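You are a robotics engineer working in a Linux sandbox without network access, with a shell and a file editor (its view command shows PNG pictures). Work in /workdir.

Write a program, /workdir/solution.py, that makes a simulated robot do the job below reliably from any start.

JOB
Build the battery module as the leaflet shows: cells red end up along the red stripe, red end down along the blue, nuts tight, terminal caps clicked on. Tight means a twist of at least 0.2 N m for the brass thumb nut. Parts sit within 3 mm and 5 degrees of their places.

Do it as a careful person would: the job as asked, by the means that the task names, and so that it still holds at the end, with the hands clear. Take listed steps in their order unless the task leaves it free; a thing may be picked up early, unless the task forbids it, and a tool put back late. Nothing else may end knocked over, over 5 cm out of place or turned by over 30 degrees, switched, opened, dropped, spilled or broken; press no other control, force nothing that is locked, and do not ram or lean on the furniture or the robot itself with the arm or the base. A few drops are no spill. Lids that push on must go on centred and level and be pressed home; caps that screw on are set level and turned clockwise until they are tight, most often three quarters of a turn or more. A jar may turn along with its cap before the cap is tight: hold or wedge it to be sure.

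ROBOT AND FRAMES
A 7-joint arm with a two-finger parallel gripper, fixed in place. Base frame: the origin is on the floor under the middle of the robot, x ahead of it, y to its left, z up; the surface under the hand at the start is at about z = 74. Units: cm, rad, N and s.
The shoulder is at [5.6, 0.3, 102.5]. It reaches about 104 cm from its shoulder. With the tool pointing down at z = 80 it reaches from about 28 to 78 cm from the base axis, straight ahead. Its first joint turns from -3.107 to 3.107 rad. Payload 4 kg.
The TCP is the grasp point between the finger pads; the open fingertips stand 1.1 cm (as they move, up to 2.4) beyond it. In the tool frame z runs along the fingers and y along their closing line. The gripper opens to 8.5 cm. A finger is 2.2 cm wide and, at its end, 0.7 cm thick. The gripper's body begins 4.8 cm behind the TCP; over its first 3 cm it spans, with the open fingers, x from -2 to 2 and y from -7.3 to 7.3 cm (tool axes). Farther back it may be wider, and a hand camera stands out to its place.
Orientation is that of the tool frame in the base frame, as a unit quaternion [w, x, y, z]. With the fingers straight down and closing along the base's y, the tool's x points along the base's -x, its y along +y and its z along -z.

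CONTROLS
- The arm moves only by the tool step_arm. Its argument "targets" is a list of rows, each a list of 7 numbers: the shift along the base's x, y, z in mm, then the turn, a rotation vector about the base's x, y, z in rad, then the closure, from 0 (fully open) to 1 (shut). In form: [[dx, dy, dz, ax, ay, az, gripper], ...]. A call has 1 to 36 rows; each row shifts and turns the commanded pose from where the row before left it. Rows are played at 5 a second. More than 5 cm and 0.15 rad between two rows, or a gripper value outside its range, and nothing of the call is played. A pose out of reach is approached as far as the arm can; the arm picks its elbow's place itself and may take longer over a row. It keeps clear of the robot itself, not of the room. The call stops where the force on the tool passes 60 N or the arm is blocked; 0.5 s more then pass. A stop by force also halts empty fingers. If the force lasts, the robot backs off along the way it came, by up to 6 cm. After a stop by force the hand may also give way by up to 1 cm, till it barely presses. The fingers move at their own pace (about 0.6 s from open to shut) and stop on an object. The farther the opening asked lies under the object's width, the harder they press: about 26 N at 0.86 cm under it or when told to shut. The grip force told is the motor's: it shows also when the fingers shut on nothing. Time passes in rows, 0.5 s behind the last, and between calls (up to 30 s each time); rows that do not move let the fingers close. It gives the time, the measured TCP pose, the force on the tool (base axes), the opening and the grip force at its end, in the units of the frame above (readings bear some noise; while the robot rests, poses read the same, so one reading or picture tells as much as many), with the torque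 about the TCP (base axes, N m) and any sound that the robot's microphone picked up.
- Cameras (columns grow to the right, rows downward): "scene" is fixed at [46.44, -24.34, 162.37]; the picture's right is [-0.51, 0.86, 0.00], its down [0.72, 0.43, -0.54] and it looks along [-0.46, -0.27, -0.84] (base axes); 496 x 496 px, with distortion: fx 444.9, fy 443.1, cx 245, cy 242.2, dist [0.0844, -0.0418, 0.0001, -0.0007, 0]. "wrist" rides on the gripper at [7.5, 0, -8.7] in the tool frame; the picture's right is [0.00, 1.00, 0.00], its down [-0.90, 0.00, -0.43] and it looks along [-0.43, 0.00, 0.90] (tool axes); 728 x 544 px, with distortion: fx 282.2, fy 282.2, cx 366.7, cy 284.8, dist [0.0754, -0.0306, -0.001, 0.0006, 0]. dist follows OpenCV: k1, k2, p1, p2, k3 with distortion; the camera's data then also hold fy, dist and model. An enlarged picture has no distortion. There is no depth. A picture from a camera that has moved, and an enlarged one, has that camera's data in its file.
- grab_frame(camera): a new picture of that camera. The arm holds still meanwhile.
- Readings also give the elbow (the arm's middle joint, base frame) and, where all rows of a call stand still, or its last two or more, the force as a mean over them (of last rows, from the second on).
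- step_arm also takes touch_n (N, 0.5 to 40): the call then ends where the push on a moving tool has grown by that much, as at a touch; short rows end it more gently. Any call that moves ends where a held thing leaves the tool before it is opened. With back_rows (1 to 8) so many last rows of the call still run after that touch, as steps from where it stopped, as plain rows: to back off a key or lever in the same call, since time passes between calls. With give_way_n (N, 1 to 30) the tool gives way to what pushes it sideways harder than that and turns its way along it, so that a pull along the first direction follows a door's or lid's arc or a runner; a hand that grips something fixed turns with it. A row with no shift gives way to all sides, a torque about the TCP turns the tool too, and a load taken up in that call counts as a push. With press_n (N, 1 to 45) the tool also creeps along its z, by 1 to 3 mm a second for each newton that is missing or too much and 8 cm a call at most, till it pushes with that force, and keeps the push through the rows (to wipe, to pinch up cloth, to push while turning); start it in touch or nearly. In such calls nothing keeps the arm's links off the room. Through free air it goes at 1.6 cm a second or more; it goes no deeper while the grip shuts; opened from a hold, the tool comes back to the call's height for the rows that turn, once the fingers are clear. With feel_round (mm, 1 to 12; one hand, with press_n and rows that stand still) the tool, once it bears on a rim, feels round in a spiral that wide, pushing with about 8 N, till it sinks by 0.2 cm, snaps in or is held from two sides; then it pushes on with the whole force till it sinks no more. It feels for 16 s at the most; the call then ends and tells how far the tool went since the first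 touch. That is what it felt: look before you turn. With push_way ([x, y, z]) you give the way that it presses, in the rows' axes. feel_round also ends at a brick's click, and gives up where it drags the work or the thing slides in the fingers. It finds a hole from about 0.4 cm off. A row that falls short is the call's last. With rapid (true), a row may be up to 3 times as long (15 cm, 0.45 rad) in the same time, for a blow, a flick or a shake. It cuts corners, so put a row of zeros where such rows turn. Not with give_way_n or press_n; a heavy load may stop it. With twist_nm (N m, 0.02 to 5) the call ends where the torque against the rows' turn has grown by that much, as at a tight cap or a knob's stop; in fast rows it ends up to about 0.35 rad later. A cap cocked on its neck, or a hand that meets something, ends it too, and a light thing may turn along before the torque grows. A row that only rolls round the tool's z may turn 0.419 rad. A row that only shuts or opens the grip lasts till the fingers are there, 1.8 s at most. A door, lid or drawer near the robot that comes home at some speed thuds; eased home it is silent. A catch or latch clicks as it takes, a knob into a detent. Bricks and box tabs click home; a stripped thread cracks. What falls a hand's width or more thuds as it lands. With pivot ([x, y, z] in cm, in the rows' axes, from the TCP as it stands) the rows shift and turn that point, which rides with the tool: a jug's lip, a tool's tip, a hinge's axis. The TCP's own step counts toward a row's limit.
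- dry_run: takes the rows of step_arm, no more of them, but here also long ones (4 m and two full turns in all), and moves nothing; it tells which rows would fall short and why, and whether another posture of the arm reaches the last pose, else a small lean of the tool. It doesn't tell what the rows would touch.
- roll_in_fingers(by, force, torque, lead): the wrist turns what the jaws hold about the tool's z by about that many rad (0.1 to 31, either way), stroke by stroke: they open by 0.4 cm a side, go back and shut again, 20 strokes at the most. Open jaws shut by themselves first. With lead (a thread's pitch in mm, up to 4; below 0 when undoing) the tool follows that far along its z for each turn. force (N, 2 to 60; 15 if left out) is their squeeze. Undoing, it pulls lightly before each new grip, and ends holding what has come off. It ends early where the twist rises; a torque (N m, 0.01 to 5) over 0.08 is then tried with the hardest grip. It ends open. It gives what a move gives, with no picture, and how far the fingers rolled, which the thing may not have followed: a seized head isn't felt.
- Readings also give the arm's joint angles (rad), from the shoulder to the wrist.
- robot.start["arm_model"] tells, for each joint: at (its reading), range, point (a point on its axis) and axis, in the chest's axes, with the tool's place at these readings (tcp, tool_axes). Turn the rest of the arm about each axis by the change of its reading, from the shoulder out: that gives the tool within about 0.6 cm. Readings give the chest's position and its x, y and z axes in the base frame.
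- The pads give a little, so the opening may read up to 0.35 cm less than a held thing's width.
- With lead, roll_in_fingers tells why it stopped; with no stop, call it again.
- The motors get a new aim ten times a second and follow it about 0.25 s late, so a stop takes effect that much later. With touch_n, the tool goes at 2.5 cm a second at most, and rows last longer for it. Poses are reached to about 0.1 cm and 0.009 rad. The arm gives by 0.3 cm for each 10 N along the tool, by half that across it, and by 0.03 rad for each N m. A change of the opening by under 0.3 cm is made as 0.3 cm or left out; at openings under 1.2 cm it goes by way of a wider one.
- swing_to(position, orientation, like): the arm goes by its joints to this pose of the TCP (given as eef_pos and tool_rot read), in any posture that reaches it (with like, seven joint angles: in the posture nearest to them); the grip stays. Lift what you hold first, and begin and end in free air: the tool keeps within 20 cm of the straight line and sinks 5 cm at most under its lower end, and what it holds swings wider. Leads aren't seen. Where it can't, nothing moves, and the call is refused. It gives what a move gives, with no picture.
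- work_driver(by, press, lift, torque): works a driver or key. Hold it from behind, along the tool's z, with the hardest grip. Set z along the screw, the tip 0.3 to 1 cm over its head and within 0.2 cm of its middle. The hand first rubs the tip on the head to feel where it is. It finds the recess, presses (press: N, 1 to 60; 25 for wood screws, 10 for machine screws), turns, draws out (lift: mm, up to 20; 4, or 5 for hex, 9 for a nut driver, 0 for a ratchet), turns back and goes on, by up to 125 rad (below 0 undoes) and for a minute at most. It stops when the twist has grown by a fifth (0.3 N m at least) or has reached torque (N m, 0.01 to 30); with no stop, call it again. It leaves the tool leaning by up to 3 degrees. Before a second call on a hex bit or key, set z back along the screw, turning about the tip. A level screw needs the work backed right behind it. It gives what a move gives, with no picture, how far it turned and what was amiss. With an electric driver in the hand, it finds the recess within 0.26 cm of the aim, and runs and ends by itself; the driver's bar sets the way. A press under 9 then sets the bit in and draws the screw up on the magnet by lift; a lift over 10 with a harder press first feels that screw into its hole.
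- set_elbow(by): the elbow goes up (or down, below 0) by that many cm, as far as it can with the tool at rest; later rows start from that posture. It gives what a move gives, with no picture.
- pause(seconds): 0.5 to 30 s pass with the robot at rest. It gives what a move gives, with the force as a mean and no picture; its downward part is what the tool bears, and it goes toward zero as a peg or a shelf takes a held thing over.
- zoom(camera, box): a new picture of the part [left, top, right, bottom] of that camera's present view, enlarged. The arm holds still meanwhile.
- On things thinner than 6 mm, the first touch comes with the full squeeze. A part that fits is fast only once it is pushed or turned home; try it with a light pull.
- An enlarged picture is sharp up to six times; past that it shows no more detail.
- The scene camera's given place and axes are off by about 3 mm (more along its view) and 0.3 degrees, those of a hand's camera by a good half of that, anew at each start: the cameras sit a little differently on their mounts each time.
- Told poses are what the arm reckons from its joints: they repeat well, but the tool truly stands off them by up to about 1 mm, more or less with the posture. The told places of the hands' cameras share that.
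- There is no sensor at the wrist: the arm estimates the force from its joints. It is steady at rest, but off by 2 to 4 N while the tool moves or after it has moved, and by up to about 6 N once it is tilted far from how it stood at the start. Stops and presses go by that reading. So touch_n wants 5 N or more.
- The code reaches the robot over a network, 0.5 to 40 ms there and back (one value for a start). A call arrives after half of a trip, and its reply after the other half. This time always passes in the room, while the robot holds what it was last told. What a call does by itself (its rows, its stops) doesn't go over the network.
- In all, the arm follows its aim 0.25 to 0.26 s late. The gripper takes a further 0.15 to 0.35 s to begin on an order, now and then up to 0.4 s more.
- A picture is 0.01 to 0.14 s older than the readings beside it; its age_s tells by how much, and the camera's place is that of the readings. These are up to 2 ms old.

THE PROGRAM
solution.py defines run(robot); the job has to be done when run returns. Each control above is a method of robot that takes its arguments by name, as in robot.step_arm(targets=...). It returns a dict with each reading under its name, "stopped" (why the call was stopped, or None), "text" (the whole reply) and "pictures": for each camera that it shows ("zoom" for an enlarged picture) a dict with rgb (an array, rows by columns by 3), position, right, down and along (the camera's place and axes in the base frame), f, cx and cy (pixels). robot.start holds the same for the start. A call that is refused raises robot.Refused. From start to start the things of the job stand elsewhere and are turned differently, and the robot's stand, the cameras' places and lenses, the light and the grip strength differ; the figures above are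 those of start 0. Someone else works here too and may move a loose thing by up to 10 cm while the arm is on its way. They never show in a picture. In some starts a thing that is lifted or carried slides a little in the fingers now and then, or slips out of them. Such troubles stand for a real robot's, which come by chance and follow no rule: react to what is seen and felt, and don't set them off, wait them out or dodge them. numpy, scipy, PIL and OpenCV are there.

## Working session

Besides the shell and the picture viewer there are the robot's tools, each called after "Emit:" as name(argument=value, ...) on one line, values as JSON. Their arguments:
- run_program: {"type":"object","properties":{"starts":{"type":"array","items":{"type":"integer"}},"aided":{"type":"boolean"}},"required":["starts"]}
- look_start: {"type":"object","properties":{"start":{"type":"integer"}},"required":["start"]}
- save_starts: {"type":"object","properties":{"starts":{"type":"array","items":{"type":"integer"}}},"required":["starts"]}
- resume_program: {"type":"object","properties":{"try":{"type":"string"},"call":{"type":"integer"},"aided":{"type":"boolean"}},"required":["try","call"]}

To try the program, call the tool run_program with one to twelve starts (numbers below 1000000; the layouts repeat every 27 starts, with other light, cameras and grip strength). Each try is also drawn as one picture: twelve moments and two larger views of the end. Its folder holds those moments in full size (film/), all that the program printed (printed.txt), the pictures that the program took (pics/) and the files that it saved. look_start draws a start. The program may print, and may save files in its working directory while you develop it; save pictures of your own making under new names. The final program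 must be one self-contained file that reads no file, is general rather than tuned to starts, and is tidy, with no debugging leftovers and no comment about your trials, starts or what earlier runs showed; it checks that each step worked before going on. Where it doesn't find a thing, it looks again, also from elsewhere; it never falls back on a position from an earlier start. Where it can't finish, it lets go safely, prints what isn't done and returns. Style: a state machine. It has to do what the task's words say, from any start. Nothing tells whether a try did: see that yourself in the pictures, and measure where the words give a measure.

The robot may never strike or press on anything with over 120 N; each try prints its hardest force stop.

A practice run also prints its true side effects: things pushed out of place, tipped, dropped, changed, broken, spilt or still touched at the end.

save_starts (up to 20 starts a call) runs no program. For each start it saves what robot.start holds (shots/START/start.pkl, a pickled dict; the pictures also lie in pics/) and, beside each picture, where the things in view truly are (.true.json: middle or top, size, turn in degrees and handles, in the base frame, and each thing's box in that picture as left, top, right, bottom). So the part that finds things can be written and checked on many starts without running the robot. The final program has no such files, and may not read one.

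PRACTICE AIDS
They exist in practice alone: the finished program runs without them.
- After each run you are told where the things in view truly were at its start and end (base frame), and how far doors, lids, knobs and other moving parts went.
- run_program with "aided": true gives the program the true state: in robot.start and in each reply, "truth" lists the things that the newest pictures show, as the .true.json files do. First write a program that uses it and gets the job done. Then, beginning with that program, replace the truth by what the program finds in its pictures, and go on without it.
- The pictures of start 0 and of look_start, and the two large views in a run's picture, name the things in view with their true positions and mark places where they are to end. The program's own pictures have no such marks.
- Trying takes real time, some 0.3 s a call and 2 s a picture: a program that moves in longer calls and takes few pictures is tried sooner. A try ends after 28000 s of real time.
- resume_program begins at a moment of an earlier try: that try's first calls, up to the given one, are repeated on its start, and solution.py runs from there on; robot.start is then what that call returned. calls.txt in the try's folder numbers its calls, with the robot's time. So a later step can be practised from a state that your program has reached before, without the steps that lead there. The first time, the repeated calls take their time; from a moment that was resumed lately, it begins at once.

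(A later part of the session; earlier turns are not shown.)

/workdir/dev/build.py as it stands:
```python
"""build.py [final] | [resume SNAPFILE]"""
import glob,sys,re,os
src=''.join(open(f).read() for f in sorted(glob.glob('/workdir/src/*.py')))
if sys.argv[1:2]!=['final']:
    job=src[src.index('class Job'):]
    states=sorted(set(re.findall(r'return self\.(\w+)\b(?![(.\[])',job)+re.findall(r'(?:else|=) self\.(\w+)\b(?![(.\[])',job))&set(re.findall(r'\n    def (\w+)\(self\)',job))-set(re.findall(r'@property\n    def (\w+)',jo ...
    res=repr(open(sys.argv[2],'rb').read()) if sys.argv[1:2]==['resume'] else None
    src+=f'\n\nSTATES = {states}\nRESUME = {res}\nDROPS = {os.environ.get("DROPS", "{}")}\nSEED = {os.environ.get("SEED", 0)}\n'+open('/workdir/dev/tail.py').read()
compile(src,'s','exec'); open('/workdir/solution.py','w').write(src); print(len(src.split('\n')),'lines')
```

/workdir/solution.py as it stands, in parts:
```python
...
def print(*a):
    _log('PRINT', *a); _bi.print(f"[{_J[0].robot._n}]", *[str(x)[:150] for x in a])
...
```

Emit:
run_program(starts=[490,491,492,493,494,495])

```text
start 490: the program crashed; ended at 160 s after 67 calls; force stops 0; side effects: none; picture: runs/044_start490/film.png
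truly, at the start (base frame, cm): module base middle [41.5, -53.8, 79.0], turned 48.0 degrees; cooling plate middle [15.5, -50.4, 75.3], turned 36.0 degrees; upper cell frame middle [24.4, -70.3, 76.8], turned 43.0 degrees; clamp plate middle [31.0, -76.0, 75.6], turned -130.0 degrees; round battery cell middle [67.8, -31.2, 77.6], turned -158.0 degrees; round battery cell middle [64.4, -32.6, 77.6], turned -158.0 degrees; round battery cell middle [61.1, -33.9, 77.6], turned -158.0 degrees; round battery cell middle [41.1, -27.0, 77.2], turned -16.0 degrees; round battery cell middle [69.6, -35.7, 77.6], turned -158.0 degrees; round battery cell middle [66.2, -37.0, 77.6], turned -158.0 degrees; round battery cell middle [62.9, -38.4, 77.6], turned -158.0 degrees; round battery cell middle [59.5, -39.7, 77.6], turned -158.0 degrees; nickel bus bar middle [25.7, -41.3, 75.3], turned 24.0 degrees; copper bus bar middle [13.2, -60.4, 75.3], turned 141.0 degrees; red terminal cap middle [23.0, -58.6, 74.8], turned -127.0 degrees; black terminal cap middle [28.1, -52.0, 74.8], turned -5.0 degrees
truly, at the end (base frame, cm): module base middle [41.5, -53.8, 79.0], turned 48.0 degrees; cooling plate middle [15.5, -50.4, 75.3], turned 36.0 degrees; upper cell frame middle [24.4, -70.3, 76.8], turned 43.0 degrees; clamp plate middle [31.0, -76.0, 75.6], turned -130.0 degrees; round battery cell middle [67.8, -31.2, 77.6], turned -158.0 degrees; round battery cell middle [64.4, -32.6, 77.6], turned -158.0 degrees; round battery cell middle [61.1, -33.9, 77.6], turned -158.0 degrees; round battery cell middle [41.1, -27.0, 77.2], turned -16.0 degrees; round battery cell middle [69.6, -35.7, 77.6], turned -158.0 degrees; round battery cell middle [66.2, -37.0, 77.6], turned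 -158.0 degrees; round battery cell middle [62.9, -38.4, 77.6], turned -158.0 degrees; round battery cell middle [59.5, -39.7, 77.6], turned -158.0 degrees; nickel bus bar middle [28.6, -48.3, 75.3], turned 14.0 degrees; copper bus bar middle [-1.8, -57.2, 75.3], turned 111.0 degrees; red terminal cap middle [23.0, -58.6, 74.8], turned -127.0 degrees; black terminal cap middle [28.1, -52.0, 74.8], turned -5.0 degrees
FLAT 0 20
[26] Setback in take: the part is not between the fingers
FLAT 1 32
FLAT 2 68
Traceback (most recent call last):
  File "solution.py", line 3072, in run
    raise SystemError('scenario test only, not a solution')
SystemError: scenario test only, not a solution

start 491: the program crashed; ended at 124 s after 53 calls; force stops 0; side effects: none; picture: runs/044_start491/film.png
truly, at the start (base frame, cm): module base middle [66.7, -9.9, 79.0], turned -171.0 degrees; cooling plate middle [70.8, 22.3, 75.3], turned -63.0 degrees; upper cell frame middle [64.3, -36.2, 76.8], turned -82.0 degrees; clamp plate middle [74.2, -35.0, 75.6], turned -99.0 degrees; round battery cell middle [63.4, 12.6, 77.6], turned -106.0 degrees; round battery cell middle [62.4, 9.2, 77.6], turned -106.0 degrees; round battery cell middle [61.5, 5.7, 77.6], turned -106.0 degrees; round battery cell middle [42.0, 12.4, 77.2], turned -74.0 degrees; round battery cell middle [68.1, 11.3, 77.6], turned -106.0 degrees; round battery cell middle [67.1, 7.8, 77.6], turned -106.0 degrees; round battery cell middle [66.1, 4.4, 77.6], turned -106.0 degrees; round battery cell middle [65.1, 0.9, 77.6], turned -106.0 degrees; nickel bus bar middle [45.5, -17.8, 75.3], turned 9.0 degrees; copper bus bar middle [53.8, -29.1, 75.3], turned -96.0 degrees; red terminal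 cap middle [43.2, -26.0, 74.8], turned -162.0 degrees; black terminal cap middle [49.8, -4.8, 74.8], turned -86.0 degrees
truly, at the end (base frame, cm): module base middle [66.7, -9.9, 79.0], turned -171.0 degrees; cooling plate middle [70.8, 22.3, 75.3], turned -63.0 degrees; upper cell frame middle [64.3, -36.2, 76.8], turned -82.0 degrees; clamp plate middle [74.2, -35.0, 75.6], turned -99.0 degrees; round battery cell middle [63.4, 12.6, 77.6], turned -106.0 degrees; round battery cell middle [62.4, 9.2, 77.6], turned -106.0 degrees; round battery cell middle [61.5, 5.7, 77.6], turned -106.0 degrees; round battery cell middle [42.0, 12.4, 77.2], turned -74.0 degrees; round battery cell middle [68.1, 11.3, 77.6], turned -106.0 degrees; round battery cell middle [67.1, 7.8, 77.6], turned -106.0 degrees; round battery cell middle [66.1, 4.4, 77.6], turned -106.0 degrees; round battery cell middle [65.1, 0.9, 77.6], turned -106.0 degrees; nickel bus bar middle [37.1, -44.8, 75.3], turned -53.0 degrees; copper bus bar middle [53.8, -29.1, 75.3], turned -96.0 degrees; red terminal cap middle [43.2, -26.0, 74.8], turned -162.0 degrees; black terminal cap middle [49.8, -4.8, 74.8], turned -86.0 degrees
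FLAT 0 16
FLAT 1 54
FLAT 2 54
Traceback (most recent call last):
  File "solution.py", line 3072, in run
    raise SystemError('scenario test only, not a solution')
SystemError: scenario test only, not a solution

start 492: the program crashed; ended at 220 s after 92 calls; force stops 0; side effects: none; picture: runs/044_start492/film.png
truly, at the start (base frame, cm): module base middle [53.2, -47.5, 79.0], turned 55.0 degrees; cooling plate middle [42.9, -22.8, 75.3], turned -144.0 degrees; upper cell frame middle [34.3, -63.3, 76.8], turned -139.0 degrees; clamp plate middle [40.5, -70.5, 75.6], turned -139.0 degrees; round battery cell middle [63.0, -21.5, 77.6], turned -132.0 degrees; round battery cell middle [60.6, -24.2, 77.6], turned -132.0 degrees; round battery cell middle [58.2, -26.9, 77.6], turned -132.0 degrees; round battery cell middle [49.5, -27.9, 77.2], turned 4.0 degrees; round battery cell middle [66.6, -24.7, 77.6], turned -132.0 degrees; round battery cell middle [64.2, -27.4, 77.6], turned -132.0 degrees; round battery cell middle [61.8, -30.1, 77.6], turned -132.0 degrees; round battery cell middle [59.4, -32.8, 77.6], turned -132.0 degrees; nickel bus bar middle [29.4, -37.2, 75.3], turned 69.0 degrees; copper bus bar middle [25.2, -55.7, 75.3], turned 165.0 degrees; red terminal cap middle [37.0, -44.9, 74.8], turned -152.0 degrees; black terminal cap middle [38.1, -38.0, 74.8], turned -32.0 degrees
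truly, at the end (base frame, cm): module base middle [52.1, -46.5, 79.0], turned 55.0 degrees; cooling plate middle [42.9, -22.8, 75.3], turned -144.0 degrees; upper cell frame middle [34.3, -63.3, 76.8], turned -139.0 degrees; clamp plate middle [40.5, -70.5, 75.6], turned -139.0 degrees; round battery cell middle [63.0, -21.5, 77.6], turned -132.0 degrees; round battery cell middle [60.6, -24.2, 77.6], turned -132.0 degrees; round battery cell middle [58.2, -26.9, 77.6], turned -132.0 degrees; round battery cell middle [49.5, -27.9, 77.2], turned 4.0 degrees; round battery cell middle [66.6, -24.7, 77.6], turned -132.0 degrees; round battery cell middle [64.2, -27.4, 77.6], turned -132.0 degrees; round battery cell middle [61.8, -30.1, 77.6], turned -132.0 degrees; round battery cell middle [59.4, -32.8, 77.6], turned -132.0 degrees; nickel bus bar middle [22.7, -37.4, 75.3], turned -78.0 degrees; copper bus bar middle [14.7, -54.5, 75.3], turned 141.0 degrees; red terminal cap middle [37.0, -44.9, 74.8], turned -152.0 degrees; black terminal cap middle [38.1, -38.0, 74.8], turned -32.0 degrees
FLAT 0 26
FLAT 1 44
[68] Setback in take: the fingers met something on the way down
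FLAT 2 93
Traceback (most recent call last):
  File "solution.py", line 3072, in run
    raise SystemError('scenario test only, not a solution')
SystemError: scenario test only, not a solution

start 493: the program crashed; ended at 59 s after 29 calls; force stops 0; side effects: none; picture: runs/044_start493/film.png
truly, at the start (base frame, cm): module base middle [65.3, -14.6, 79.0], turned -161.0 degrees; cooling plate middle [54.9, 7.7, 75.3], turned 89.0 degrees; upper cell frame middle [59.8, -40.8, 76.6], turned 55.0 degrees; clamp plate middle [72.2, -36.3, 75.6], turned -86.0 degrees; round battery cell middle [64.4, 22.2, 77.6], turned -114.0 degrees; round battery cell middle [63.0, 18.9, 77.6], turned -114.0 degrees; round battery cell middle [61.5, 15.6, 77.6], turned -114.0 degrees; round battery cell middle [50.2, 10.7, 77.2], turned 38.0 degrees; round battery cell middle [68.8, 20.2, 77.6], turned -114.0 degrees; round battery cell middle [67.4, 16.9, 77.6], turned -114.0 degrees; round battery cell middle [65.9, 13.6, 77.6], turned -114.0 degrees; round battery cell middle [64.4, 10.4, 77.6], turned -114.0 degrees; nickel bus bar middle [43.0, -44.1, 75.3], turned 47.0 degrees; copper bus bar middle [44.2, -5.1, 75.3], turned -67.0 degrees; red terminal cap middle [60.8, -26.7, 74.8], turned -97.0 degrees; black terminal cap middle [41.2, -13.4, 74.8], turned 153.0 degrees
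truly, at the end (base frame, cm): module base middle [65.3, -14.6, 79.0], turned -161.0 degrees; cooling plate middle [54.9, 7.7, 75.3], turned 89.0 degrees; upper cell frame middle [59.8, -40.8, 76.6], turned 55.0 degrees; clamp plate middle [72.2, -36.3, 75.6], turned -86.0 degrees; round battery cell middle [64.4, 22.2, 77.6], turned -114.0 degrees; round battery cell middle [63.0, 18.9, 77.6], turned -114.0 degrees; round battery cell middle [61.5, 15.6, 77.6], turned -114.0 degrees; round battery cell middle [50.2, 10.7, 77.2], turned 38.0 degrees; round battery cell middle [68.8, 20.2, 77.6], turned -114.0 degrees; round battery cell middle [67.4, 16.9, 77.6], turned -114.0 degrees; round battery cell middle [65.9, 13.6, 77.6], turned -114.0 degrees; round battery cell middle [64.4, 10.4, 77.6], turned -114.0 degrees; nickel bus bar middle [43.0, -44.1, 75.3], turned 47.0 degrees; copper bus bar middle [44.2, -5.1, 75.3], turned -67.0 degrees; red terminal cap middle [60.8, -26.7, 74.8], turned -97.0 degrees; black terminal cap middle [41.2, -13.4, 74.8], turned 153.0 degrees
FLAT 0 16
FLAT 1 16
[24] Setback in take: the fingers closed to 0.15 cm, not on the part
FLAT 2 30
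Traceback (most recent call last):
  File "solution.py", line 3072, in run
    raise SystemError('scenario test only, not a solution')
SystemError: scenario test only, not a solution

start 494: the program crashed; ended at 120 s after 53 calls; force stops 0; side effects: none; picture: runs/044_start494/film.png
truly, at the start (base frame, cm): module base middle [53.2, -12.2, 79.0], turned 74.0 degrees; cooling plate middle [78.1, -37.0, 75.3], turned 42.0 degrees; upper cell frame middle [47.4, -49.9, 75.6], turned 109.0 degrees; clamp plate middle [37.6, -65.4, 75.6], turned -138.0 degrees; round battery cell middle [62.6, -24.7, 77.6], turned -131.0 degrees; round battery cell middle [60.2, -27.4, 77.6], turned -131.0 degrees; round battery cell middle [57.9, -30.1, 77.6], turned -131.0 degrees; round battery cell middle [60.5, -42.8, 77.2], turned 77.0 degrees; round battery cell middle [66.2, -27.8, 77.6], turned -131.0 degrees; round battery cell middle [63.9, -30.6, 77.6], turned -131.0 degrees; round battery cell middle [61.5, -33.3, 77.6], turned -131.0 degrees; round battery cell middle [59.1, -36.0, 77.6], turned -131.0 degrees; nickel bus bar middle [33.9, -36.9, 75.3], turned 134.0 degrees; copper bus bar middle [46.4, -33.8, 75.3], turned 47.0 degrees; red terminal cap middle [22.5, -50.2, 74.8], turned 148.0 degrees; black terminal cap middle [41.3, -48.1, 74.8], turned -116.0 degrees
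truly, at the end (base frame, cm): module base middle [53.2, -12.2, 79.0], turned 74.0 degrees; cooling plate middle [78.1, -37.0, 75.3], turned 42.0 degrees; upper cell frame middle [47.4, -49.9, 75.6], turned 109.0 degrees; clamp plate middle [37.6, -65.4, 75.6], turned -138.0 degrees; round battery cell middle [62.6, -24.7, 77.6], turned -131.0 degrees; round battery cell middle [60.2, -27.4, 77.6], turned -131.0 degrees; round battery cell middle [57.9, -30.1, 77.6], turned -131.0 degrees; round battery cell middle [60.5, -42.8, 77.2], turned 77.0 degrees; round battery cell middle [66.2, -27.8, 77.6], turned -131.0 degrees; round battery cell middle [63.9, -30.6, 77.6], turned -131.0 degrees; round battery cell middle [61.5, -33.3, 77.6], turned -131.0 degrees; round battery cell middle [59.1, -36.0, 77.6], turned -131.0 degrees; nickel bus bar middle [8.9, -61.2, 75.3], turned -89.0 degrees; copper bus bar middle [46.4, -33.8, 75.3], turned 47.0 degrees; red terminal cap middle [22.5, -50.2, 74.8], turned 148.0 degrees; black terminal cap middle [41.3, -48.1, 74.8], turned -116.0 degrees
FLAT 0 16
FLAT 1 54
FLAT 2 54
Traceback (most recent call last):
  File "solution.py", line 3072, in run
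    raise SystemError('scenario test only, not a solution')
SystemError: scenario test only, not a solution

start 495: the program crashed; ended at 29 s after 15 calls; force stops 0; side effects: none; picture: runs/044_start495/film.png
truly, at the start (base frame, cm): module base middle [0.2, -62.3, 79.0], turned 144.0 degrees; cooling plate middle [23.9, -67.1, 75.3], turned -6.0 degrees; upper cell frame middle [-27.2, -53.1, 75.6], turned 130.0 degrees; clamp plate middle [-21.6, -70.4, 75.6], turned -177.0 degrees; round battery cell middle [26.4, -54.2, 77.6], turned -180.0 degrees; round battery cell middle [19.6, -43.3, 77.2], turned -55.0 degrees; round battery cell middle [19.2, -54.3, 77.6], turned -180.0 degrees; round battery cell middle [-0.6, -40.0, 77.2], turned -83.0 degrees; round battery cell middle [26.4, -59.0, 77.6], turned -180.0 degrees; round battery cell middle [22.8, -59.0, 77.6], turned -180.0 degrees; round battery cell middle [19.2, -59.1, 77.6], turned -180.0 degrees; round battery cell middle [15.6, -59.1, 77.6], turned -180.0 degrees; nickel bus bar middle [5.6, -34.7, 75.3], turned -17.0 degrees; copper bus bar middle [-1.9, -49.7, 75.3], turned 178.0 degrees; red terminal cap middle [-14.9, -33.3, 74.8], turned -73.0 degrees; black terminal cap middle [-28.9, -41.4, 74.8], turned -74.0 degrees
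truly, at the end (base frame, cm): module base middle [0.2, -62.3, 79.0], turned 144.0 degrees; cooling plate middle [23.9, -67.1, 75.3], turned -6.0 degrees; upper cell frame middle [-27.2, -53.1, 75.6], turned 130.0 degrees; clamp plate middle [-21.6, -70.4, 75.6], turned -177.0 degrees; round battery cell middle [26.4, -54.2, 77.6], turned -180.0 degrees; round battery cell middle [19.6, -43.3, 77.2], turned -55.0 degrees; round battery cell middle [19.2, -54.3, 77.6], turned -180.0 degrees; round battery cell middle [-0.6, -40.0, 77.2], turned -83.0 degrees; round battery cell middle [26.4, -59.0, 77.6], turned -180.0 degrees; round battery cell middle [22.8, -59.0, 77.6], turned -180.0 degrees; round battery cell middle [19.2, -59.1, 77.6], turned -180.0 degrees; round battery cell middle [15.6, -59.1, 77.6], turned -180.0 degrees; nickel bus bar middle [5.6, -34.7, 75.3], turned -17.0 degrees; copper bus bar middle [-1.9, -49.7, 75.3], turned 178.0 degrees; red terminal cap middle [-14.9, -33.3, 74.8], turned -73.0 degrees; black terminal cap middle [-28.9, -41.4, 74.8], turned -74.0 degrees
FLAT 0 16
FLAT 1 16
FLAT 2 16
Traceback (most recent call last):
  File "solution.py", line 3072, in run
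    raise SystemError('scenario test only, not a solution')
SystemError: scenario test only, not a solution
```

```bash
cd /workdir; for s in 490 491 492 493 494; do echo "== $s"; grep -E "FORCED|   plan|pinpoint|PRINT|STATE (drag|make_room)" runs/044_start$s/log.txt | cut -c1-230; done
```

```text
== 490
[20 32s] FORCED EDGE True
[22 38s]    plan bar to [ 26.3 -38.8  74.7] side [ 0.    0.97 -0.26] cost 9.91 w 1.2 open 2.6 z [-0.26  0.51 -0.82] way [0. 0. 1.] c [2.6  0.   1.25]
[26 44s] PRINT Setback in take: the part is not between the fingers
[32 53s]    pinpoint 32 10.3s bar ['[ 28.66 -48.25  74.15] askew False z[0. 0. 1.] x[ 0.97  0.25 -0.  ] merit 2.35 sup 0.92']
[32 53s] FORCED EDGE True
[34 72s]    plan bar to [ -5.7 -63.3  74.8] side [ 0.   -0.99 -0.17] cost 11.36 w 1.2 open 2.6 z [-0.59 -0.56 -0.57] way [0. 0. 1.] c [2.6 0.  1.3]
[39 80s]    plan bar to [ -5.7 -63.3  74.8] side [ 0.   -0.99 -0.17] cost 11.36 w 1.2 open 2.6 z [-0.59 -0.56 -0.57] way [0. 0. 1.] c [2.6 0.  1.3]
[50 104s]    pinpoint 50 8.7s bar ['[ -5.63 -63.43  74.77] askew True z[ 0.79 -0.59 -0.15] x[ 0.6   0.8  -0.01] merit 2.09 sup 0.81']
[52 122s]    plan bar to [ -2.  -57.3  74.6] side [ 0.   -0.74 -0.67] cost 10.98 w 1.2 open 2.6 z [-0.  0. -1.] way [0. 0. 1.] c [2.6  0.   0.95]
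[57 132s]    plan bar to [ -2.  -57.3  74.6] side [ 0.   -0.74 -0.67] cost 10.98 w 1.2 open 2.6 z [-0.  0. -1.] way [0. 0. 1.] c [2.6  0.   0.95]
[68 156s]    pinpoint 68 9.9s bar ['[ -1.79 -57.24  74.15] askew False z[0. 0. 1.] x[ 0.36 -0.93 -0.  ] merit 2.25 sup 0.99']
== 491
[16 28s] FORCED EDGE True
[18 33s]    plan bar to [ 37.2 -40.   74.8] side [ 0.    0.99 -0.17] cost 10.70 w 1.2 open 2.6 z [-0.08  0.81 -0.57] way [0. 0. 1.] c [2.6  0.   1.25]
[24 42s]    plan bar to [ 37.2 -40.   74.8] side [ 0.    0.99 -0.17] cost 10.70 w 1.2 open 2.6 z [-0.08  0.81 -0.57] way [0. 0. 1.] c [2.6  0.   1.25]
[35 66s]    pinpoint 35 9.7s bar ['[ 37.54 -39.59  74.79] askew True z[0.59 0.81 0.01] x[ 0.81 -0.59 -0.  ] merit 2.06 sup 0.82']
[37 85s]    plan bar to [ 37.4 -44.6  74.6] side [ 0.    0.74 -0.67] cost 10.37 w 1.2 open 2.6 z [-0.12 -0.17 -0.98] way [0. 0. 1.] c [2.6 0.  1. ]
[43 98s]    plan bar to [ 37.4 -44.6  74.6] side [ 0.    0.74 -0.67] cost 10.37 w 1.2 open 2.6 z [-0.12 -0.17 -0.98] way [0. 0. 1.] c [2.6 0.  1. ]
[54 120s]    pinpoint 54 9.1s bar ['[ 37.14 -44.85  74.15] askew False z[ 0. -0.  1.] x[ 0.6 -0.8 -0. ] merit 2.27 sup 0.86']
[54 120s] FORCED EDGE False
== 492
[26 39s] FORCED EDGE True
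[28 43s]    plan bar to [ 22.5 -37.4  74.8] side [ 0.    0.99 -0.17] cost 11.07 w 1.2 open 2.6 z [-0.53  0.21 -0.82] way [0. 0. 1.] c [2.6 0.  1.3]
[33 52s]    plan bar to [ 22.5 -37.4  74.8] side [ 0.    0.99 -0.17] cost 11.07 w 1.2 open 2.6 z [-0.53  0.21 -0.82] way [0. 0. 1.] c [2.6 0.  1.3]
[44 76s]    pinpoint 44 10.4s bar ['[ 22.75 -37.41  74.15] askew False z[ 0. -0.  1.] x[ 0.21 -0.98 -0.  ] merit 2.40 sup 0.98']
[44 76s] FORCED EDGE True
[46 93s]    plan bar to [ 15.1 -54.2  74.8] side [ 0.   -0.99 -0.17] cost 10.49 w 1.2 open 2.6 z [-0.15 -0.55 -0.82] way [0. 0. 1.] c [2.6 0.  1.3]
[52 101s]    plan bar to [ 15.1 -54.2  74.8] side [ 0.   -0.99 -0.17] cost 10.49 w 1.2 open 2.6 z [-0.15 -0.55 -0.82] way [0. 0. 1.] c [2.6 0.  1.3]
[63 124s]    pinpoint 63 8.5s bar ['[ 14.94 -54.33  74.92] askew True z[-0.85 -0.38 -0.36] x[ 0.4  -0.92  0.02] merit 2.05 sup 0.80']
[65 141s]    plan bar to [ 11.2 -57.3  74.6] side [ 0.   -0.74 -0.67] cost 11.57 w 1.2 open 2.6 z [ 0.11  0.05 -0.99] way [-0.11 -0.05  0.99] c [2.6  0.   0.95]
[68 149s] PRINT Setback in take: the fingers met something on the way down
[74 159s]    pinpoint 74 10.0s bar ['[ 14.71 -54.53  74.78] askew True z[-0.9  -0.41 -0.16] x[ 0.41 -0.91  0.01] merit 2.17 sup 0.84']
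[77 184s]    plan bar to [ 14.6 -54.4  74.6] side [ 0.   -0.74 -0.67] cost 10.72 w 1.2 open 2.6 z [ 0.11  0.05 -0.99] way [0. 0. 1.] c [2.6 0.  1. ]
[82 195s]    plan bar to [ 14.6 -54.4  74.6] side [ 0.   -0.74 -0.67] cost 10.72 w 1.2 open 2.6 z [ 0.11  0.05 -0.99] way [0. 0. 1.] c [2.6 0.  1. ]
[93 216s]    pinpoint 93 8.8s bar ['[ 14.69 -54.52  74.15] askew False z[ 0. -0.  1.] x[ 0.78 -0.62 -0.  ] merit 2.32 sup 0.89']
== 493
[16 31s] FORCED EDGE False
[16 31s] FORCED EDGE True
[18 37s]    plan bar to [ 37.9 -27.2  74.7] side [ 0.   -0.97 -0.26] cost 9.86 w 1.2 open 2.6 z [-0.67 -0.22 -0.71] way [0. 0. 1.] c [2.6  0.   1.25]
[24 45s] PRINT Setback in take: the fingers closed to 0.15 cm, not on the part
[30 55s]    pinpoint 30 10.8s bar ['[44.16 -5.11 74.15] askew False z[-0.  0.  1.] x[-0.38  0.92 -0.  ] merit 2.30 sup 0.88']
== 494
[16 29s] FORCED EDGE True
[18 32s]    plan bar to [  9.6 -62.4  74.8] side [ 0.    0.99 -0.17] cost 10.61 w 1.2 open 2.6 z [-0.41 -0.4  -0.82] way [0. 0. 1.] c [2.6 0.  1.3]
[23 41s]    plan bar to [  9.6 -62.4  74.8] side [ 0.    0.99 -0.17] cost 10.61 w 1.2 open 2.6 z [-0.41 -0.4  -0.82] way [0. 0. 1.] c [2.6 0.  1.3]
[35 68s]    pinpoint 35 8.6s bar ['[ 10.14 -62.18  74.81] askew True z[ 1.    0.06 -0.03] x[ 0.06 -1.   -0.02] merit 2.00 sup 0.75']
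[37 85s]    plan bar to [  8.7 -61.4  74.6] side [ 0.    0.74 -0.67] cost 10.23 w 1.2 open 2.6 z [-0.12 -0.01 -0.99] way [0. 0. 1.] c [2.6 0.  1. ]
[43 95s]    plan bar to [  8.7 -61.4  74.6] side [ 0.    0.74 -0.67] cost 10.23 w 1.2 open 2.6 z [-0.12 -0.01 -0.99] way [0. 0. 1.] c [2.6 0.  1. ]
[54 115s]    pinpoint 54 9.8s bar ['[  8.75 -61.33  74.15] askew False z[0. 0. 1.] x[ 0.02 -1.    0.  ] merit 2.30 sup 0.88']
[54 115s] FORCED EDGE False
```

```bash
cd /workdir && python dev/build.py final && awk 'length>120{print FILENAME": "FNR}' solution.py; grep -nE "open\(|pickle|imwrite|_log|truth|scenario" solution.py; python -c "
import runpy; m=runpy.run_path('solution.py'); print('ok', 'run' in m)"; diff out/final_042.py solution.py; cp solution.py out/final_045.py; md5sum solution.py
```

```text
2921 lines
ok True
1274c1274,1275
<         return False if share > 0.5 and gone else None
---
>         mirrors_table = thing.name == 'bar' and thing.askew and thing.sure and fit.support > 0.48
>         return False if share > 0.5 and gone and not mirrors_table else None
1693a1695
>     tilts: tuple = (0, 18, -18, 35, -35, 45, -45, 55, -55)      # of the fingers, in degrees
1713c1715
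<     'bar': (Handle((2.6, 0, 0.4), (2.6, 0, 1.5), 1.2, floor=0.35),
---
>     'bar': (Handle((2.6, 0, 0.4), (2.6, 0, 1.5), 1.2, floor=0.35, tilts=Handle.tilts + (7, -7, 12, -12)),
1722d1723
< TILTS = np.radians([0, 18, -18, 35, -35, 45, -45, 55, -55])
1769c1770
<     A flat part that lies upside down is leant on its end, to fall the right way.
---
>     A flat part that cannot be laid flat at once is leant on its end or on its edge, to fall the right way.
1774c1775
<         return [-UP], [(0.966, 0, -0.259), (-0.966, 0, -0.259)], [UP]
---
>         return [-UP], [(0.966, 0, -0.259), (-0.966, 0, -0.259), (0, 0.743, -0.669), (0, -0.743, -0.669)], [UP]
1800c1801
<         for y, tilt in itertools.product(handle.closings(down), TILTS):
---
>         for y, tilt in itertools.product(handle.closings(down), np.radians(handle.tilts)):
2007c2008,2017
<         return self.relocate(thing, list(last_resorts(thing))) if thing.askew else None
---
>         return self.freeing(thing, upright) if thing.askew else None
> 
>     def freeing(self, thing, upright):
>         """A plan that sets a part down as it lies, if possible turned so that it can be righted next; or None."""
>         def next_grip():
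>             costs = (self.ease(thing, pinches(thing, sides)) for sides in attitudes(thing.name, upright)[:2])
>             return next(filter(np.isfinite, costs), np.inf)
> 
>         return (self.relocate(thing, list(last_resorts(thing)), next_grip)
>                 or self.relocate(thing, list(last_resorts(thing))))
e3bdd64de0c4a7422e923caba81caca8  solution.py
```

Emit:
run_program(starts=[496,497,498,499,500,501,502,503,504,505])

```text
start 496: the program ran to its end; ended at 1246 s after 496 calls; force stops 0; side effects: none; picture: runs/045_start496/film.png
truly, at the start (base frame, cm): module base middle [44.0, -60.0, 79.0], turned 78.0 degrees; cooling plate middle [73.6, -37.4, 75.3], turned 124.0 degrees; upper cell frame middle [18.6, -72.9, 76.3], turned -113.0 degrees; clamp plate middle [30.6, -82.7, 75.6], turned -126.0 degrees; round battery cell middle [61.0, -37.6, 77.6], turned -156.0 degrees; round battery cell middle [57.7, -39.1, 77.6], turned -156.0 degrees; round battery cell middle [54.4, -40.6, 77.6], turned -156.0 degrees; round battery cell middle [35.7, -40.0, 77.2], turned -180.0 degrees; round battery cell middle [62.9, -42.0, 77.6], turned -156.0 degrees; round battery cell middle [59.7, -43.4, 77.6], turned -156.0 degrees; round battery cell middle [56.4, -44.9, 77.6], turned -156.0 degrees; round battery cell middle [53.1, -46.4, 77.6], turned -156.0 degrees; nickel bus bar middle [3.8, -67.5, 75.3], turned 0.0 degrees; copper bus bar middle [8.9, -56.4, 75.3], turned -173.0 degrees; red terminal cap middle [21.9, -42.1, 74.8], turned -29.0 degrees; black terminal cap middle [36.4, -45.8, 74.8], turned -147.0 degrees
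truly, at the end (base frame, cm): module base middle [39.7, -55.1, 79.0], turned 54.0 degrees; cooling plate middle [39.7, -55.1, 78.9], turned 54.0 degrees; upper cell frame middle [39.7, -55.1, 82.6], turned -126.0 degrees; clamp plate middle [39.7, -55.1, 82.7], turned -126.0 degrees; round battery cell middle [40.4, -57.2, 78.7], turned 174.0 degrees; round battery cell middle [39.0, -53.0, 78.7], turned -156.0 degrees; round battery cell middle [36.0, -57.2, 78.7], turned 43.0 degrees; round battery cell middle [37.5, -55.1, 78.7], turned 86.0 degrees; round battery cell middle [38.9, -59.3, 78.7], turned 174.0 degrees; round battery cell middle [40.5, -50.9, 78.7], turned -141.0 degrees; copper bus bar middle [38.3, -54.1, 83.3], turned 54.0 degrees; red terminal cap middle [42.7, -54.1, 84.4], turned 54.0 degrees; black terminal cap middle [36.7, -56.2, 84.3], turned -143.0 degrees; brass thumb nut middle [35.2, -61.3, 83.8], turned -148.0 degrees; brass thumb nut middle [44.1, -49.0, 83.8], turned -147.0 degrees; graded cell holder middle [57.0, -42.0, 75.2], turned -156.0 degrees
Setback in bring: stopped in row 13: the held thing left the tool; the commanded pose is now the measured one
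The module is built.

start 497: the program ran to its end; ended at 1144 s after 456 calls; force stops 0; side effects: none; picture: runs/045_start497/film.png
truly, at the start (base frame, cm): module base middle [44.2, -53.0, 79.0], turned -141.0 degrees; cooling plate middle [39.4, -25.1, 75.3], turned 118.0 degrees; upper cell frame middle [27.5, -72.6, 76.8], turned -132.0 degrees; clamp plate middle [34.6, -78.9, 75.6], turned -132.0 degrees; round battery cell middle [68.2, -29.8, 77.6], turned -168.0 degrees; round battery cell middle [64.7, -30.6, 77.6], turned -168.0 degrees; round battery cell middle [61.2, -31.3, 77.6], turned -168.0 degrees; round battery cell middle [26.8, -49.4, 77.2], turned -124.0 degrees; round battery cell middle [69.2, -34.5, 77.6], turned -168.0 degrees; round battery cell middle [65.7, -35.3, 77.6], turned -168.0 degrees; round battery cell middle [62.2, -36.0, 77.6], turned -168.0 degrees; round battery cell middle [58.7, -36.8, 77.6], turned -168.0 degrees; nickel bus bar middle [9.4, -65.9, 75.3], turned 58.0 degrees; copper bus bar middle [53.8, -59.7, 75.3], turned 69.0 degrees; red terminal cap middle [16.9, -58.0, 74.8], turned 106.0 degrees; black terminal cap middle [16.0, -53.6, 74.8], turned 22.0 degrees
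truly, at the end (base frame, cm): module base middle [44.2, -52.9, 79.0], turned -141.0 degrees; upper cell frame middle [44.2, -52.9, 82.6], turned -141.0 degrees; clamp plate middle [44.2, -52.9, 82.7], turned -141.0 degrees; round battery cell middle [42.0, -52.3, 78.7], turned 135.0 degrees; round battery cell middle [44.1, -50.7, 78.7], turned -171.0 degrees; round battery cell middle [46.3, -53.5, 78.7], turned -171.0 degrees; round battery cell middle [42.3, -56.8, 78.7], turned 99.0 degrees; round battery cell middle [44.3, -55.2, 78.7], turned 66.0 degrees; round battery cell middle [40.0, -54.0, 78.7], turned 144.0 degrees; round battery cell middle [46.1, -49.1, 78.7], turned 39.0 degrees; round battery cell middle [48.3, -51.9, 78.7], turned -156.0 degrees; nickel bus bar middle [43.1, -51.5, 83.3], turned -141.0 degrees; copper bus bar middle [45.3, -54.3, 83.3], turned -141.0 degrees; red terminal cap middle [41.0, -53.2, 84.4], turned -167.0 degrees; black terminal cap middle [47.3, -52.7, 84.3], turned 30.0 degrees; brass thumb nut middle [38.2, -57.7, 83.8], turned 107.0 degrees
Setback in align: the part has shifted in the fingers
Setback in take: the part is not between the fingers
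The module is built.

start 498: the program ran to its end; ended at 1064 s after 410 calls; force stops 0; side effects: none; picture: runs/045_start498/film.png
truly, at the start (base frame, cm): module base middle [68.4, 1.9, 79.0], turned 109.0 degrees; cooling plate middle [37.7, 16.6, 75.3], turned -90.0 degrees; upper cell frame middle [44.2, -7.1, 75.6], turned 104.0 degrees; clamp plate middle [71.7, -21.2, 75.6], turned -91.0 degrees; round battery cell middle [63.5, 34.4, 77.6], turned -116.0 degrees; round battery cell middle [61.9, 31.2, 77.6], turned -116.0 degrees; round battery cell middle [60.3, 27.9, 77.6], turned -116.0 degrees; round battery cell middle [46.4, 18.4, 77.2], turned -169.0 degrees; round battery cell middle [67.8, 32.3, 77.6], turned -116.0 degrees; round battery cell middle [66.2, 29.0, 77.6], turned -116.0 degrees; round battery cell middle [64.6, 25.8, 77.6], turned -116.0 degrees; round battery cell middle [63.0, 22.6, 77.6], turned -116.0 degrees; nickel bus bar middle [44.8, -20.9, 75.3], turned 9.0 degrees; copper bus bar middle [57.2, -31.1, 75.3], turned 176.0 degrees; red terminal cap middle [55.6, -11.5, 74.8], turned -112.0 degrees; black terminal cap middle [56.2, -2.1, 74.8], turned 132.0 degrees
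truly, at the end (base frame, cm): module base middle [68.5, 1.9, 79.0], turned 109.0 degrees; upper cell frame middle [68.5, 1.9, 82.6], turned 109.0 degrees; clamp plate middle [68.5, 1.9, 82.7], turned 109.0 degrees; round battery cell middle [71.5, -1.2, 78.7], turned -161.0 degrees; round battery cell middle [66.4, 2.5, 78.7], turned 139.0 degrees; round battery cell middle [68.0, -2.4, 78.7], turned -98.0 degrees; round battery cell middle [67.2, 0.1, 78.7], turned 139.0 degrees; round battery cell middle [65.5, 5.0, 78.7], turned 109.0 degrees; copper bus bar middle [66.8, 1.3, 83.3], turned 109.0 degrees; red terminal cap middle [69.4, 4.9, 84.4], turned -47.0 degrees; black terminal cap middle [67.6, -1.2, 84.3], turned -164.0 degrees; brass thumb nut middle [70.9, -5.3, 83.8], turned -14.0 degrees; brass thumb nut middle [66.0, 9.1, 83.8], turned 118.0 degrees; battery module leaflet middle [90.5, 0.9, 87.3], turned -85.0 degrees; plate rest middle [66.7, -21.0, 74.6], turned -91.0 degrees; graded cell holder middle [63.2, 28.5, 75.2], turned -116.0 degrees
The module is built.

start 499: the program ran to its end; ended at 1143 s after 464 calls; force stops 0; side effects: none; picture: runs/045_start499/film.png
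truly, at the start (base frame, cm): module base middle [56.2, -52.7, 79.0], turned -111.0 degrees; cooling plate middle [77.6, -39.9, 75.3], turned 11.0 degrees; upper cell frame middle [37.8, -65.6, 76.8], turned -170.0 degrees; clamp plate middle [39.5, -75.0, 75.6], turned -170.0 degrees; round battery cell middle [58.4, -26.3, 77.6], turned -140.0 degrees; round battery cell middle [55.7, -28.7, 77.6], turned -140.0 degrees; round battery cell middle [52.9, -31.0, 77.6], turned -140.0 degrees; round battery cell middle [42.5, -38.1, 77.2], turned -123.0 degrees; round battery cell middle [61.5, -30.0, 77.6], turned -140.0 degrees; round battery cell middle [58.8, -32.3, 77.6], turned -140.0 degrees; round battery cell middle [56.0, -34.6, 77.6], turned -140.0 degrees; round battery cell middle [53.3, -37.0, 77.6], turned -140.0 degrees; nickel bus bar middle [22.9, -48.8, 75.3], turned 102.0 degrees; copper bus bar middle [27.1, -61.1, 75.3], turned -127.0 degrees; red terminal cap middle [41.7, -47.3, 74.8], turned 75.0 degrees; black terminal cap middle [37.8, -50.3, 74.8], turned -137.0 degrees
truly, at the end (base frame, cm): module base middle [47.9, -48.7, 79.0], turned -162.0 degrees; upper cell frame middle [47.9, -48.7, 82.6], turned -162.0 degrees; clamp plate middle [48.0, -48.7, 82.7], turned -162.0 degrees; round battery cell middle [48.6, -46.6, 78.7], turned -162.0 degrees; round battery cell middle [51.1, -45.8, 78.7], turned -132.0 degrees; round battery cell middle [49.7, -50.1, 78.7], turned -132.0 degrees; round battery cell middle [52.2, -49.2, 78.7], turned 76.0 degrees; round battery cell middle [47.2, -50.9, 78.7], turned -132.0 degrees; round battery cell middle [46.1, -47.5, 78.7], turned -102.0 degrees; round battery cell middle [43.6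, -48.3, 78.7], turned -162.0 degrees; round battery cell middle [44.8, -51.7, 78.7], turned -162.0 degrees; nickel bus bar middle [47.4, -47.0, 83.3], turned -161.0 degrees; copper bus bar middle [48.5, -50.4, 83.3], turned -162.0 degrees; red terminal cap middle [44.9, -47.9, 84.4], turned 138.0 degrees; black terminal cap middle [51.0, -49.6, 84.3], turned -134.0 degrees; brass thumb nut middle [40.7, -51.1, 83.8], turned -75.0 degrees
The module is built.

start 500: the program ran to its end; ended at 1068 s after 423 calls; force stops 0; side effects: none; picture: runs/045_start500/film.png
truly, at the start (base frame, cm): module base middle [63.8, -3.5, 79.0], turned 78.0 degrees; cooling plate middle [69.0, 26.7, 75.3], turned -80.0 degrees; upper cell frame middle [64.4, -34.8, 76.8], turned -81.0 degrees; clamp plate middle [73.8, -33.3, 75.6], turned -81.0 degrees; round battery cell middle [57.1, 25.3, 77.6], turned -91.0 degrees; round battery cell middle [57.0, 21.7, 77.6], turned -91.0 degrees; round battery cell middle [56.9, 18.1, 77.6], turned -91.0 degrees; round battery cell middle [47.7, 7.7, 77.2], turned 72.0 degrees; round battery cell middle [61.9, 25.2, 77.6], turned -91.0 degrees; round battery cell middle [61.8, 21.6, 77.6], turned -91.0 degrees; round battery cell middle [61.7, 18.0, 77.6], turned -91.0 degrees; round battery cell middle [61.7, 14.4, 77.6], turned -91.0 degrees; nickel bus bar middle [42.0, -9.7, 75.3], turned -41.0 degrees; copper bus bar middle [54.0, -36.0, 75.3], turned -86.0 degrees; red terminal cap middle [57.0, -25.9, 74.8], turned 16.0 degrees; black terminal cap middle [53.8, -11.7, 74.8], turned 50.0 degrees
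truly, at the end (base frame, cm): module base middle [63.8, -3.5, 79.0], turned 78.0 degrees; upper cell frame middle [63.9, -3.6, 82.6], turned -102.0 degrees; clamp plate middle [63.9, -3.6, 82.7], turned 78.0 degrees; round battery cell middle [64.8, -7.7, 78.7], turned -102.0 degrees; round battery cell middle [62.4, -1.9, 78.7], turned -97.0 degrees; round battery cell middle [62.9, 0.6, 78.7], turned -36.0 degrees; round battery cell middle [61.8, -4.5, 78.7], turned -103.0 degrees; round battery cell middle [61.3, -7.0, 78.7], turned -102.0 degrees; copper bus bar middle [62.1, -3.2, 83.3], turned 78.0 degrees; red terminal cap middle [66.2, -1.4, 84.4], turned 56.0 degrees; black terminal cap middle [61.6, -5.7, 84.3], turned 94.0 degrees; brass thumb nut middle [65.4, 3.9, 83.8], turned 39.0 degrees; brass thumb nut middle [62.3, -11.0, 83.8], turned 96.0 degrees; battery module leaflet middle [85.2, 0.1, 87.3], turned -91.0 degrees; graded cell holder middle [59.4, 19.8, 75.2], turned -91.0 degrees; plate rest middle [68.9, -34.1, 74.6], turned -81.0 degrees
Setback in take: stopped in row 5: the held thing left the tool; the commanded pose is now the measured one
The module is built.

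start 501: the program ran to its end; ended at 1117 s after 437 calls; force stops 0; side effects: none; picture: runs/045_start501/film.png
truly, at the start (base frame, cm): module base middle [48.7, -46.5, 79.0], turned 141.0 degrees; cooling plate middle [61.7, -41.1, 75.3], turned 90.0 degrees; upper cell frame middle [19.2, -74.8, 76.5], turned -145.0 degrees; clamp plate middle [34.0, -74.8, 75.6], turned -132.0 degrees; round battery cell middle [57.8, -24.4, 77.6], turned -166.0 degrees; round battery cell middle [54.3, -25.3, 77.6], turned -166.0 degrees; round battery cell middle [50.9, -26.2, 77.6], turned -166.0 degrees; round battery cell middle [30.0, -53.0, 77.2], turned 42.0 degrees; round battery cell middle [59.0, -29.1, 77.6], turned -166.0 degrees; round battery cell middle [55.5, -30.0, 77.6], turned -166.0 degrees; round battery cell middle [52.0, -30.9, 77.6], turned -166.0 degrees; round battery cell middle [48.6, -31.8, 77.6], turned -166.0 degrees; nickel bus bar middle [16.8, -64.5, 75.3], turned -115.0 degrees; copper bus bar middle [7.6, -46.8, 75.3], turned 35.0 degrees; red terminal cap middle [24.7, -56.2, 74.8], turned -139.0 degrees; black terminal cap middle [21.5, -53.5, 74.8], turned 116.0 degrees
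truly, at the end (base frame, cm): module base middle [47.8, -45.2, 79.0], turned 141.0 degrees; cooling plate middle [47.8, -45.3, 78.9], turned 141.0 degrees; upper cell frame middle [47.8, -45.3, 82.6], turned 141.0 degrees; clamp plate middle [47.8, -45.2, 82.7], turned -39.0 degrees; round battery cell middle [50.0, -44.7, 78.7], turned 140.0 degrees; round battery cell middle [51.9, -46.3, 78.7], turned -174.0 degrees; round battery cell middle [47.7, -47.5, 78.7], turned 171.0 degrees; round battery cell middle [49.7, -49.1, 78.7], turned 112.0 degrees; round battery cell middle [47.9, -43.0, 78.7], turned -159.0 degrees; round battery cell middle [45.9, -41.4, 78.7], turned 141.0 degrees; nickel bus bar middle [49.0, -43.9, 83.3], turned 141.0 degrees; copper bus bar middle [46.7, -46.6, 83.3], turned 141.0 degrees; red terminal cap middle [47.0, -42.2, 84.4], turned -117.0 degrees; black terminal cap middle [48.7, -48.3, 84.3], turned 107.0 degrees; brass thumb nut middle [41.9, -40.5, 83.8], turned -64.0 degrees; brass thumb nut middle [53.7, -50.0, 83.8], turned 114.0 degrees
Setback in align: the part has shifted in the fingers
The module is built.

start 502: the program ran to its end; ended at 1071 s after 427 calls; force stops 0; side effects: none; picture: runs/045_start502/film.png
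truly, at the start (base frame, cm): module base middle [49.8, -49.5, 79.0], turned 55.0 degrees; cooling plate middle [30.7, -25.0, 75.3], turned -146.0 degrees; upper cell frame middle [26.1, -61.2, 76.8], turned -132.0 degrees; clamp plate middle [33.1, -67.6, 75.6], turned -132.0 degrees; round battery cell middle [55.4, -21.2, 77.6], turned -136.0 degrees; round battery cell middle [52.8, -23.7, 77.6], turned -136.0 degrees; round battery cell middle [50.2, -26.2, 77.6], turned -136.0 degrees; round battery cell middle [36.7, -31.1, 77.2], turned 65.0 degrees; round battery cell middle [58.7, -24.6, 77.6], turned -136.0 degrees; round battery cell middle [56.1, -27.1, 77.6], turned -136.0 degrees; round battery cell middle [53.5, -29.6, 77.6], turned -136.0 degrees; round battery cell middle [50.9, -32.1, 77.6], turned -136.0 degrees; nickel bus bar middle [21.6, -42.6, 75.3], turned 107.0 degrees; copper bus bar middle [8.6, -45.8, 75.3], turned -178.0 degrees; red terminal cap middle [26.3, -51.5, 74.8], turned 60.0 degrees; black terminal cap middle [45.7, -39.4, 74.8], turned -115.0 degrees
truly, at the end (base frame, cm): module base middle [49.3, -49.2, 79.0], turned 50.0 degrees; upper cell frame middle [49.3, -49.2, 82.6], turned -130.0 degrees; clamp plate middle [49.3, -49.2, 82.7], turned -130.0 degrees; round battery cell middle [48.2, -53.3, 78.7], turned 170.0 degrees; round battery cell middle [49.9, -51.4, 78.7], turned -129.0 degrees; round battery cell middle [47.1, -49.0, 78.7], turned -160.0 degrees; round battery cell middle [45.4, -51.0, 78.7], turned 164.0 degrees; round battery cell middle [48.8, -47.1, 78.7], turned -160.0 degrees; round battery cell middle [50.4, -45.1, 78.7], turned -130.0 degrees; copper bus bar middle [47.9, -48.1, 83.3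], turned 50.0 degrees; red terminal cap middle [52.3, -48.4, 84.3], turned 109.0 degrees; black terminal cap middle [46.3, -50.1, 84.3], turned -65.0 degrees; brass thumb nut middle [54.2, -43.4, 83.8], turned -169.0 degrees; brass thumb nut middle [44.4, -55.0, 83.8], turned 89.0 degrees; battery module leaflet middle [57.7, -73.9, 87.3], turned -129.0 degrees; plate rest middle [29.4, -64.2, 74.6], turned -132.0 degrees
The module is built.

start 503: the program ran to its end; ended at 1061 s after 416 calls; force stops 0; side effects: none; picture: runs/045_start503/film.png
truly, at the start (base frame, cm): module base middle [66.1, -7.7, 79.0], turned 78.0 degrees; cooling plate middle [42.1, -4.1, 75.3], turned 25.0 degrees; upper cell frame middle [61.6, -34.7, 76.8], turned -69.0 degrees; clamp plate middle [70.5, -31.3, 75.6], turned -69.0 degrees; round battery cell middle [64.6, 20.3, 77.6], turned -56.0 degrees; round battery cell middle [66.6, 17.3, 77.6], turned -56.0 degrees; round battery cell middle [68.6, 14.4, 77.6], turned -56.0 degrees; round battery cell middle [55.5, 7.8, 77.2], turned -34.0 degrees; round battery cell middle [68.5, 23.0, 77.6], turned -56.0 degrees; round battery cell middle [70.6, 20.0, 77.6], turned -56.0 degrees; round battery cell middle [72.6, 17.0, 77.6], turned -56.0 degrees; round battery cell middle [74.6, 14.1, 77.6], turned -56.0 degrees; nickel bus bar middle [37.1, -15.1, 75.3], turned 75.0 degrees; copper bus bar middle [42.6, -36.9, 75.3], turned -63.0 degrees; red terminal cap middle [54.0, -16.5, 74.8], turned -54.0 degrees; black terminal cap middle [54.0, -11.7, 74.8], turned -127.0 degrees
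truly, at the end (base frame, cm): module base middle [66.2, -7.7, 79.0], turned 77.0 degrees; upper cell frame middle [66.2, -7.7, 82.6], turned -103.0 degrees; clamp plate middle [66.2, -7.7, 82.7], turned 78.0 degrees; round battery cell middle [67.1, -11.9, 78.7], turned -73.0 degrees; copper bus bar middle [64.4, -7.3, 83.3], turned 77.0 degrees; red terminal cap middle [68.5, -5.6, 84.4], turned -7.0 degrees; black terminal cap middle [63.9, -9.9, 84.3], turned -52.0 degrees; brass thumb nut middle [64.5, -15.1, 83.8], turned 94.0 degrees; brass thumb nut middle [67.8, -0.3, 83.8], turned 69.0 degrees; battery module leaflet middle [87.8, -17.2, 87.3], turned -89.0 degrees; plate rest middle [65.9, -33.1, 74.6], turned -69.0 degrees; graded cell holder middle [69.6, 17.2, 75.2], turned -56.0 degrees
Setback in take: the part is not between the fingers
The module is built.

start 504: the program ran to its end; ended at 1003 s after 406 calls; force stops 0; side effects: none; picture: runs/045_start504/film.png
truly, at the start (base frame, cm): module base middle [64.7, 3.4, 79.0], turned 79.0 degrees; cooling plate middle [40.8, 29.3, 75.3], turned 128.0 degrees; upper cell frame middle [59.9, -28.2, 76.8], turned 50.0 degrees; clamp plate middle [72.4, -26.6, 75.6], turned -108.0 degrees; round battery cell middle [65.8, 32.0, 77.6], turned -81.0 degrees; round battery cell middle [66.4, 28.4, 77.6], turned -81.0 degrees; round battery cell middle [67.0, 24.9, 77.6], turned -81.0 degrees; round battery cell middle [47.3, 9.7, 77.2], turned -101.0 degrees; round battery cell middle [70.5, 32.7, 77.6], turned -81.0 degrees; round battery cell middle [71.1, 29.2, 77.6], turned -81.0 degrees; round battery cell middle [71.7, 25.6, 77.6], turned -81.0 degrees;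 round battery cell middle [72.3, 22.1, 77.6], turned -81.0 degrees; nickel bus bar middle [40.4, -3.6, 75.3], turned -23.0 degrees; copper bus bar middle [43.8, -23.5, 75.3], turned -56.0 degrees; red terminal cap middle [49.9, 0.1, 74.8], turned 102.0 degrees; black terminal cap middle [40.6, -15.3, 74.8], turned 93.0 degrees
truly, at the end (base frame, cm): module base middle [64.8, 3.4, 79.0], turned 79.0 degrees; upper cell frame middle [64.8, 3.4, 82.6], turned 79.0 degrees; clamp plate middle [64.8, 3.4, 82.7], turned -101.0 degrees; round battery cell middle [65.8, -0.8, 78.7], turned -72.0 degrees; round battery cell middle [62.3, -0.1, 78.7], turned -72.0 degrees; round battery cell middle [63.8, 7.6, 78.7], turned 132.0 degrees; round battery cell middle [63.3, 5.0, 78.7], turned -71.0 degrees; round battery cell middle [62.8, 2.5, 78.7], turned -70.0 degrees; copper bus bar middle [63.0, 3.7, 83.3], turned 79.0 degrees; red terminal cap middle [67.1, 5.5, 84.4], turned 163.0 degrees; black terminal cap middle [62.5, 1.2, 84.3], turned 93.0 degrees; brass thumb nut middle [66.3, 10.9, 83.8], turned 6.0 degrees; brass thumb nut middle [63.3, -4.0, 83.8], turned 40.0 degrees; battery module leaflet middle [90.3, 11.7, 87.3], turned -94.0 degrees; graded cell holder middle [69.0, 27.0, 75.2], turned -81.0 degrees; plate rest middle [67.6, -25.1, 74.6], turned -108.0 degrees
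The module is built.

start 505: the program ran to its end; ended at 1070 s after 410 calls; force stops 0; side effects: none; picture: runs/045_start505/film.png
truly, at the start (base frame, cm): module base middle [66.0, -6.1, 79.0], turned -2.0 degrees; cooling plate middle [45.5, 9.0, 75.3], turned 121.0 degrees; upper cell frame middle [43.7, -12.9, 75.6], turned -88.0 degrees; clamp plate middle [71.7, -30.3, 75.6], turned -91.0 degrees; round battery cell middle [65.6, 19.2, 77.6], turned -64.0 degrees; round battery cell middle [67.2, 16.0, 77.6], turned -64.0 degrees; round battery cell middle [68.8, 12.7, 77.6], turned -64.0 degrees; round battery cell middle [55.0, 6.6, 77.2], turned 150.0 degrees; round battery cell middle [69.9, 21.3, 77.6], turned -64.0 degrees; round battery cell middle [71.5, 18.1, 77.6], turned -64.0 degrees; round battery cell middle [73.1, 14.8, 77.6], turned -64.0 degrees; round battery cell middle [74.7, 11.6, 77.6], turned -64.0 degrees; nickel bus bar middle [49.8, -26.6, 75.3], turned 154.0 degrees; copper bus bar middle [51.8, -43.8, 75.3], turned 140.0 degrees; red terminal cap middle [51.4, -20.4, 74.8], turned -119.0 degrees; black terminal cap middle [46.3, -32.7, 74.8], turned -10.0 degrees
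truly, at the end (base frame, cm): module base middle [66.0, -6.1, 79.0], turned -2.0 degrees; upper cell frame middle [66.0, -6.1, 82.6], turned 178.0 degrees; clamp plate middle [66.0, -6.1, 82.7], turned -2.0 degrees; round battery cell middle [62.2, -4.1, 78.7], turned -32.0 degrees; round battery cell middle [70.0, -4.4, 78.7], turned -124.0 degrees; round battery cell middle [64.8, -4.2, 78.7], turned -33.0 degrees; round battery cell middle [67.4, -4.3, 78.7], turned -17.0 degrees; copper bus bar middle [66.1, -4.3, 83.3], turned -2.0 degrees; red terminal cap middle [68.5, -8.0, 84.3], turned -151.0 degrees; black terminal cap middle [63.5, -4.2, 84.3], turned -12.0 degrees; brass thumb nut middle [73.6, -6.4, 83.8], turned -129.0 degrees; brass thumb nut middle [58.4, -5.8, 83.8], turned 86.0 degrees; graded cell holder middle [70.1, 15.4, 75.2], turned -64.0 degrees; battery module leaflet middle [90.7, -16.4, 87.3], turned -84.0 degrees; plate rest middle [66.8, -30.3, 74.6], turned -91.0 degrees
Setback in set_down: stopped in row 22: the held thing left the tool; the commanded pose is now the measured one
The module is built.
```

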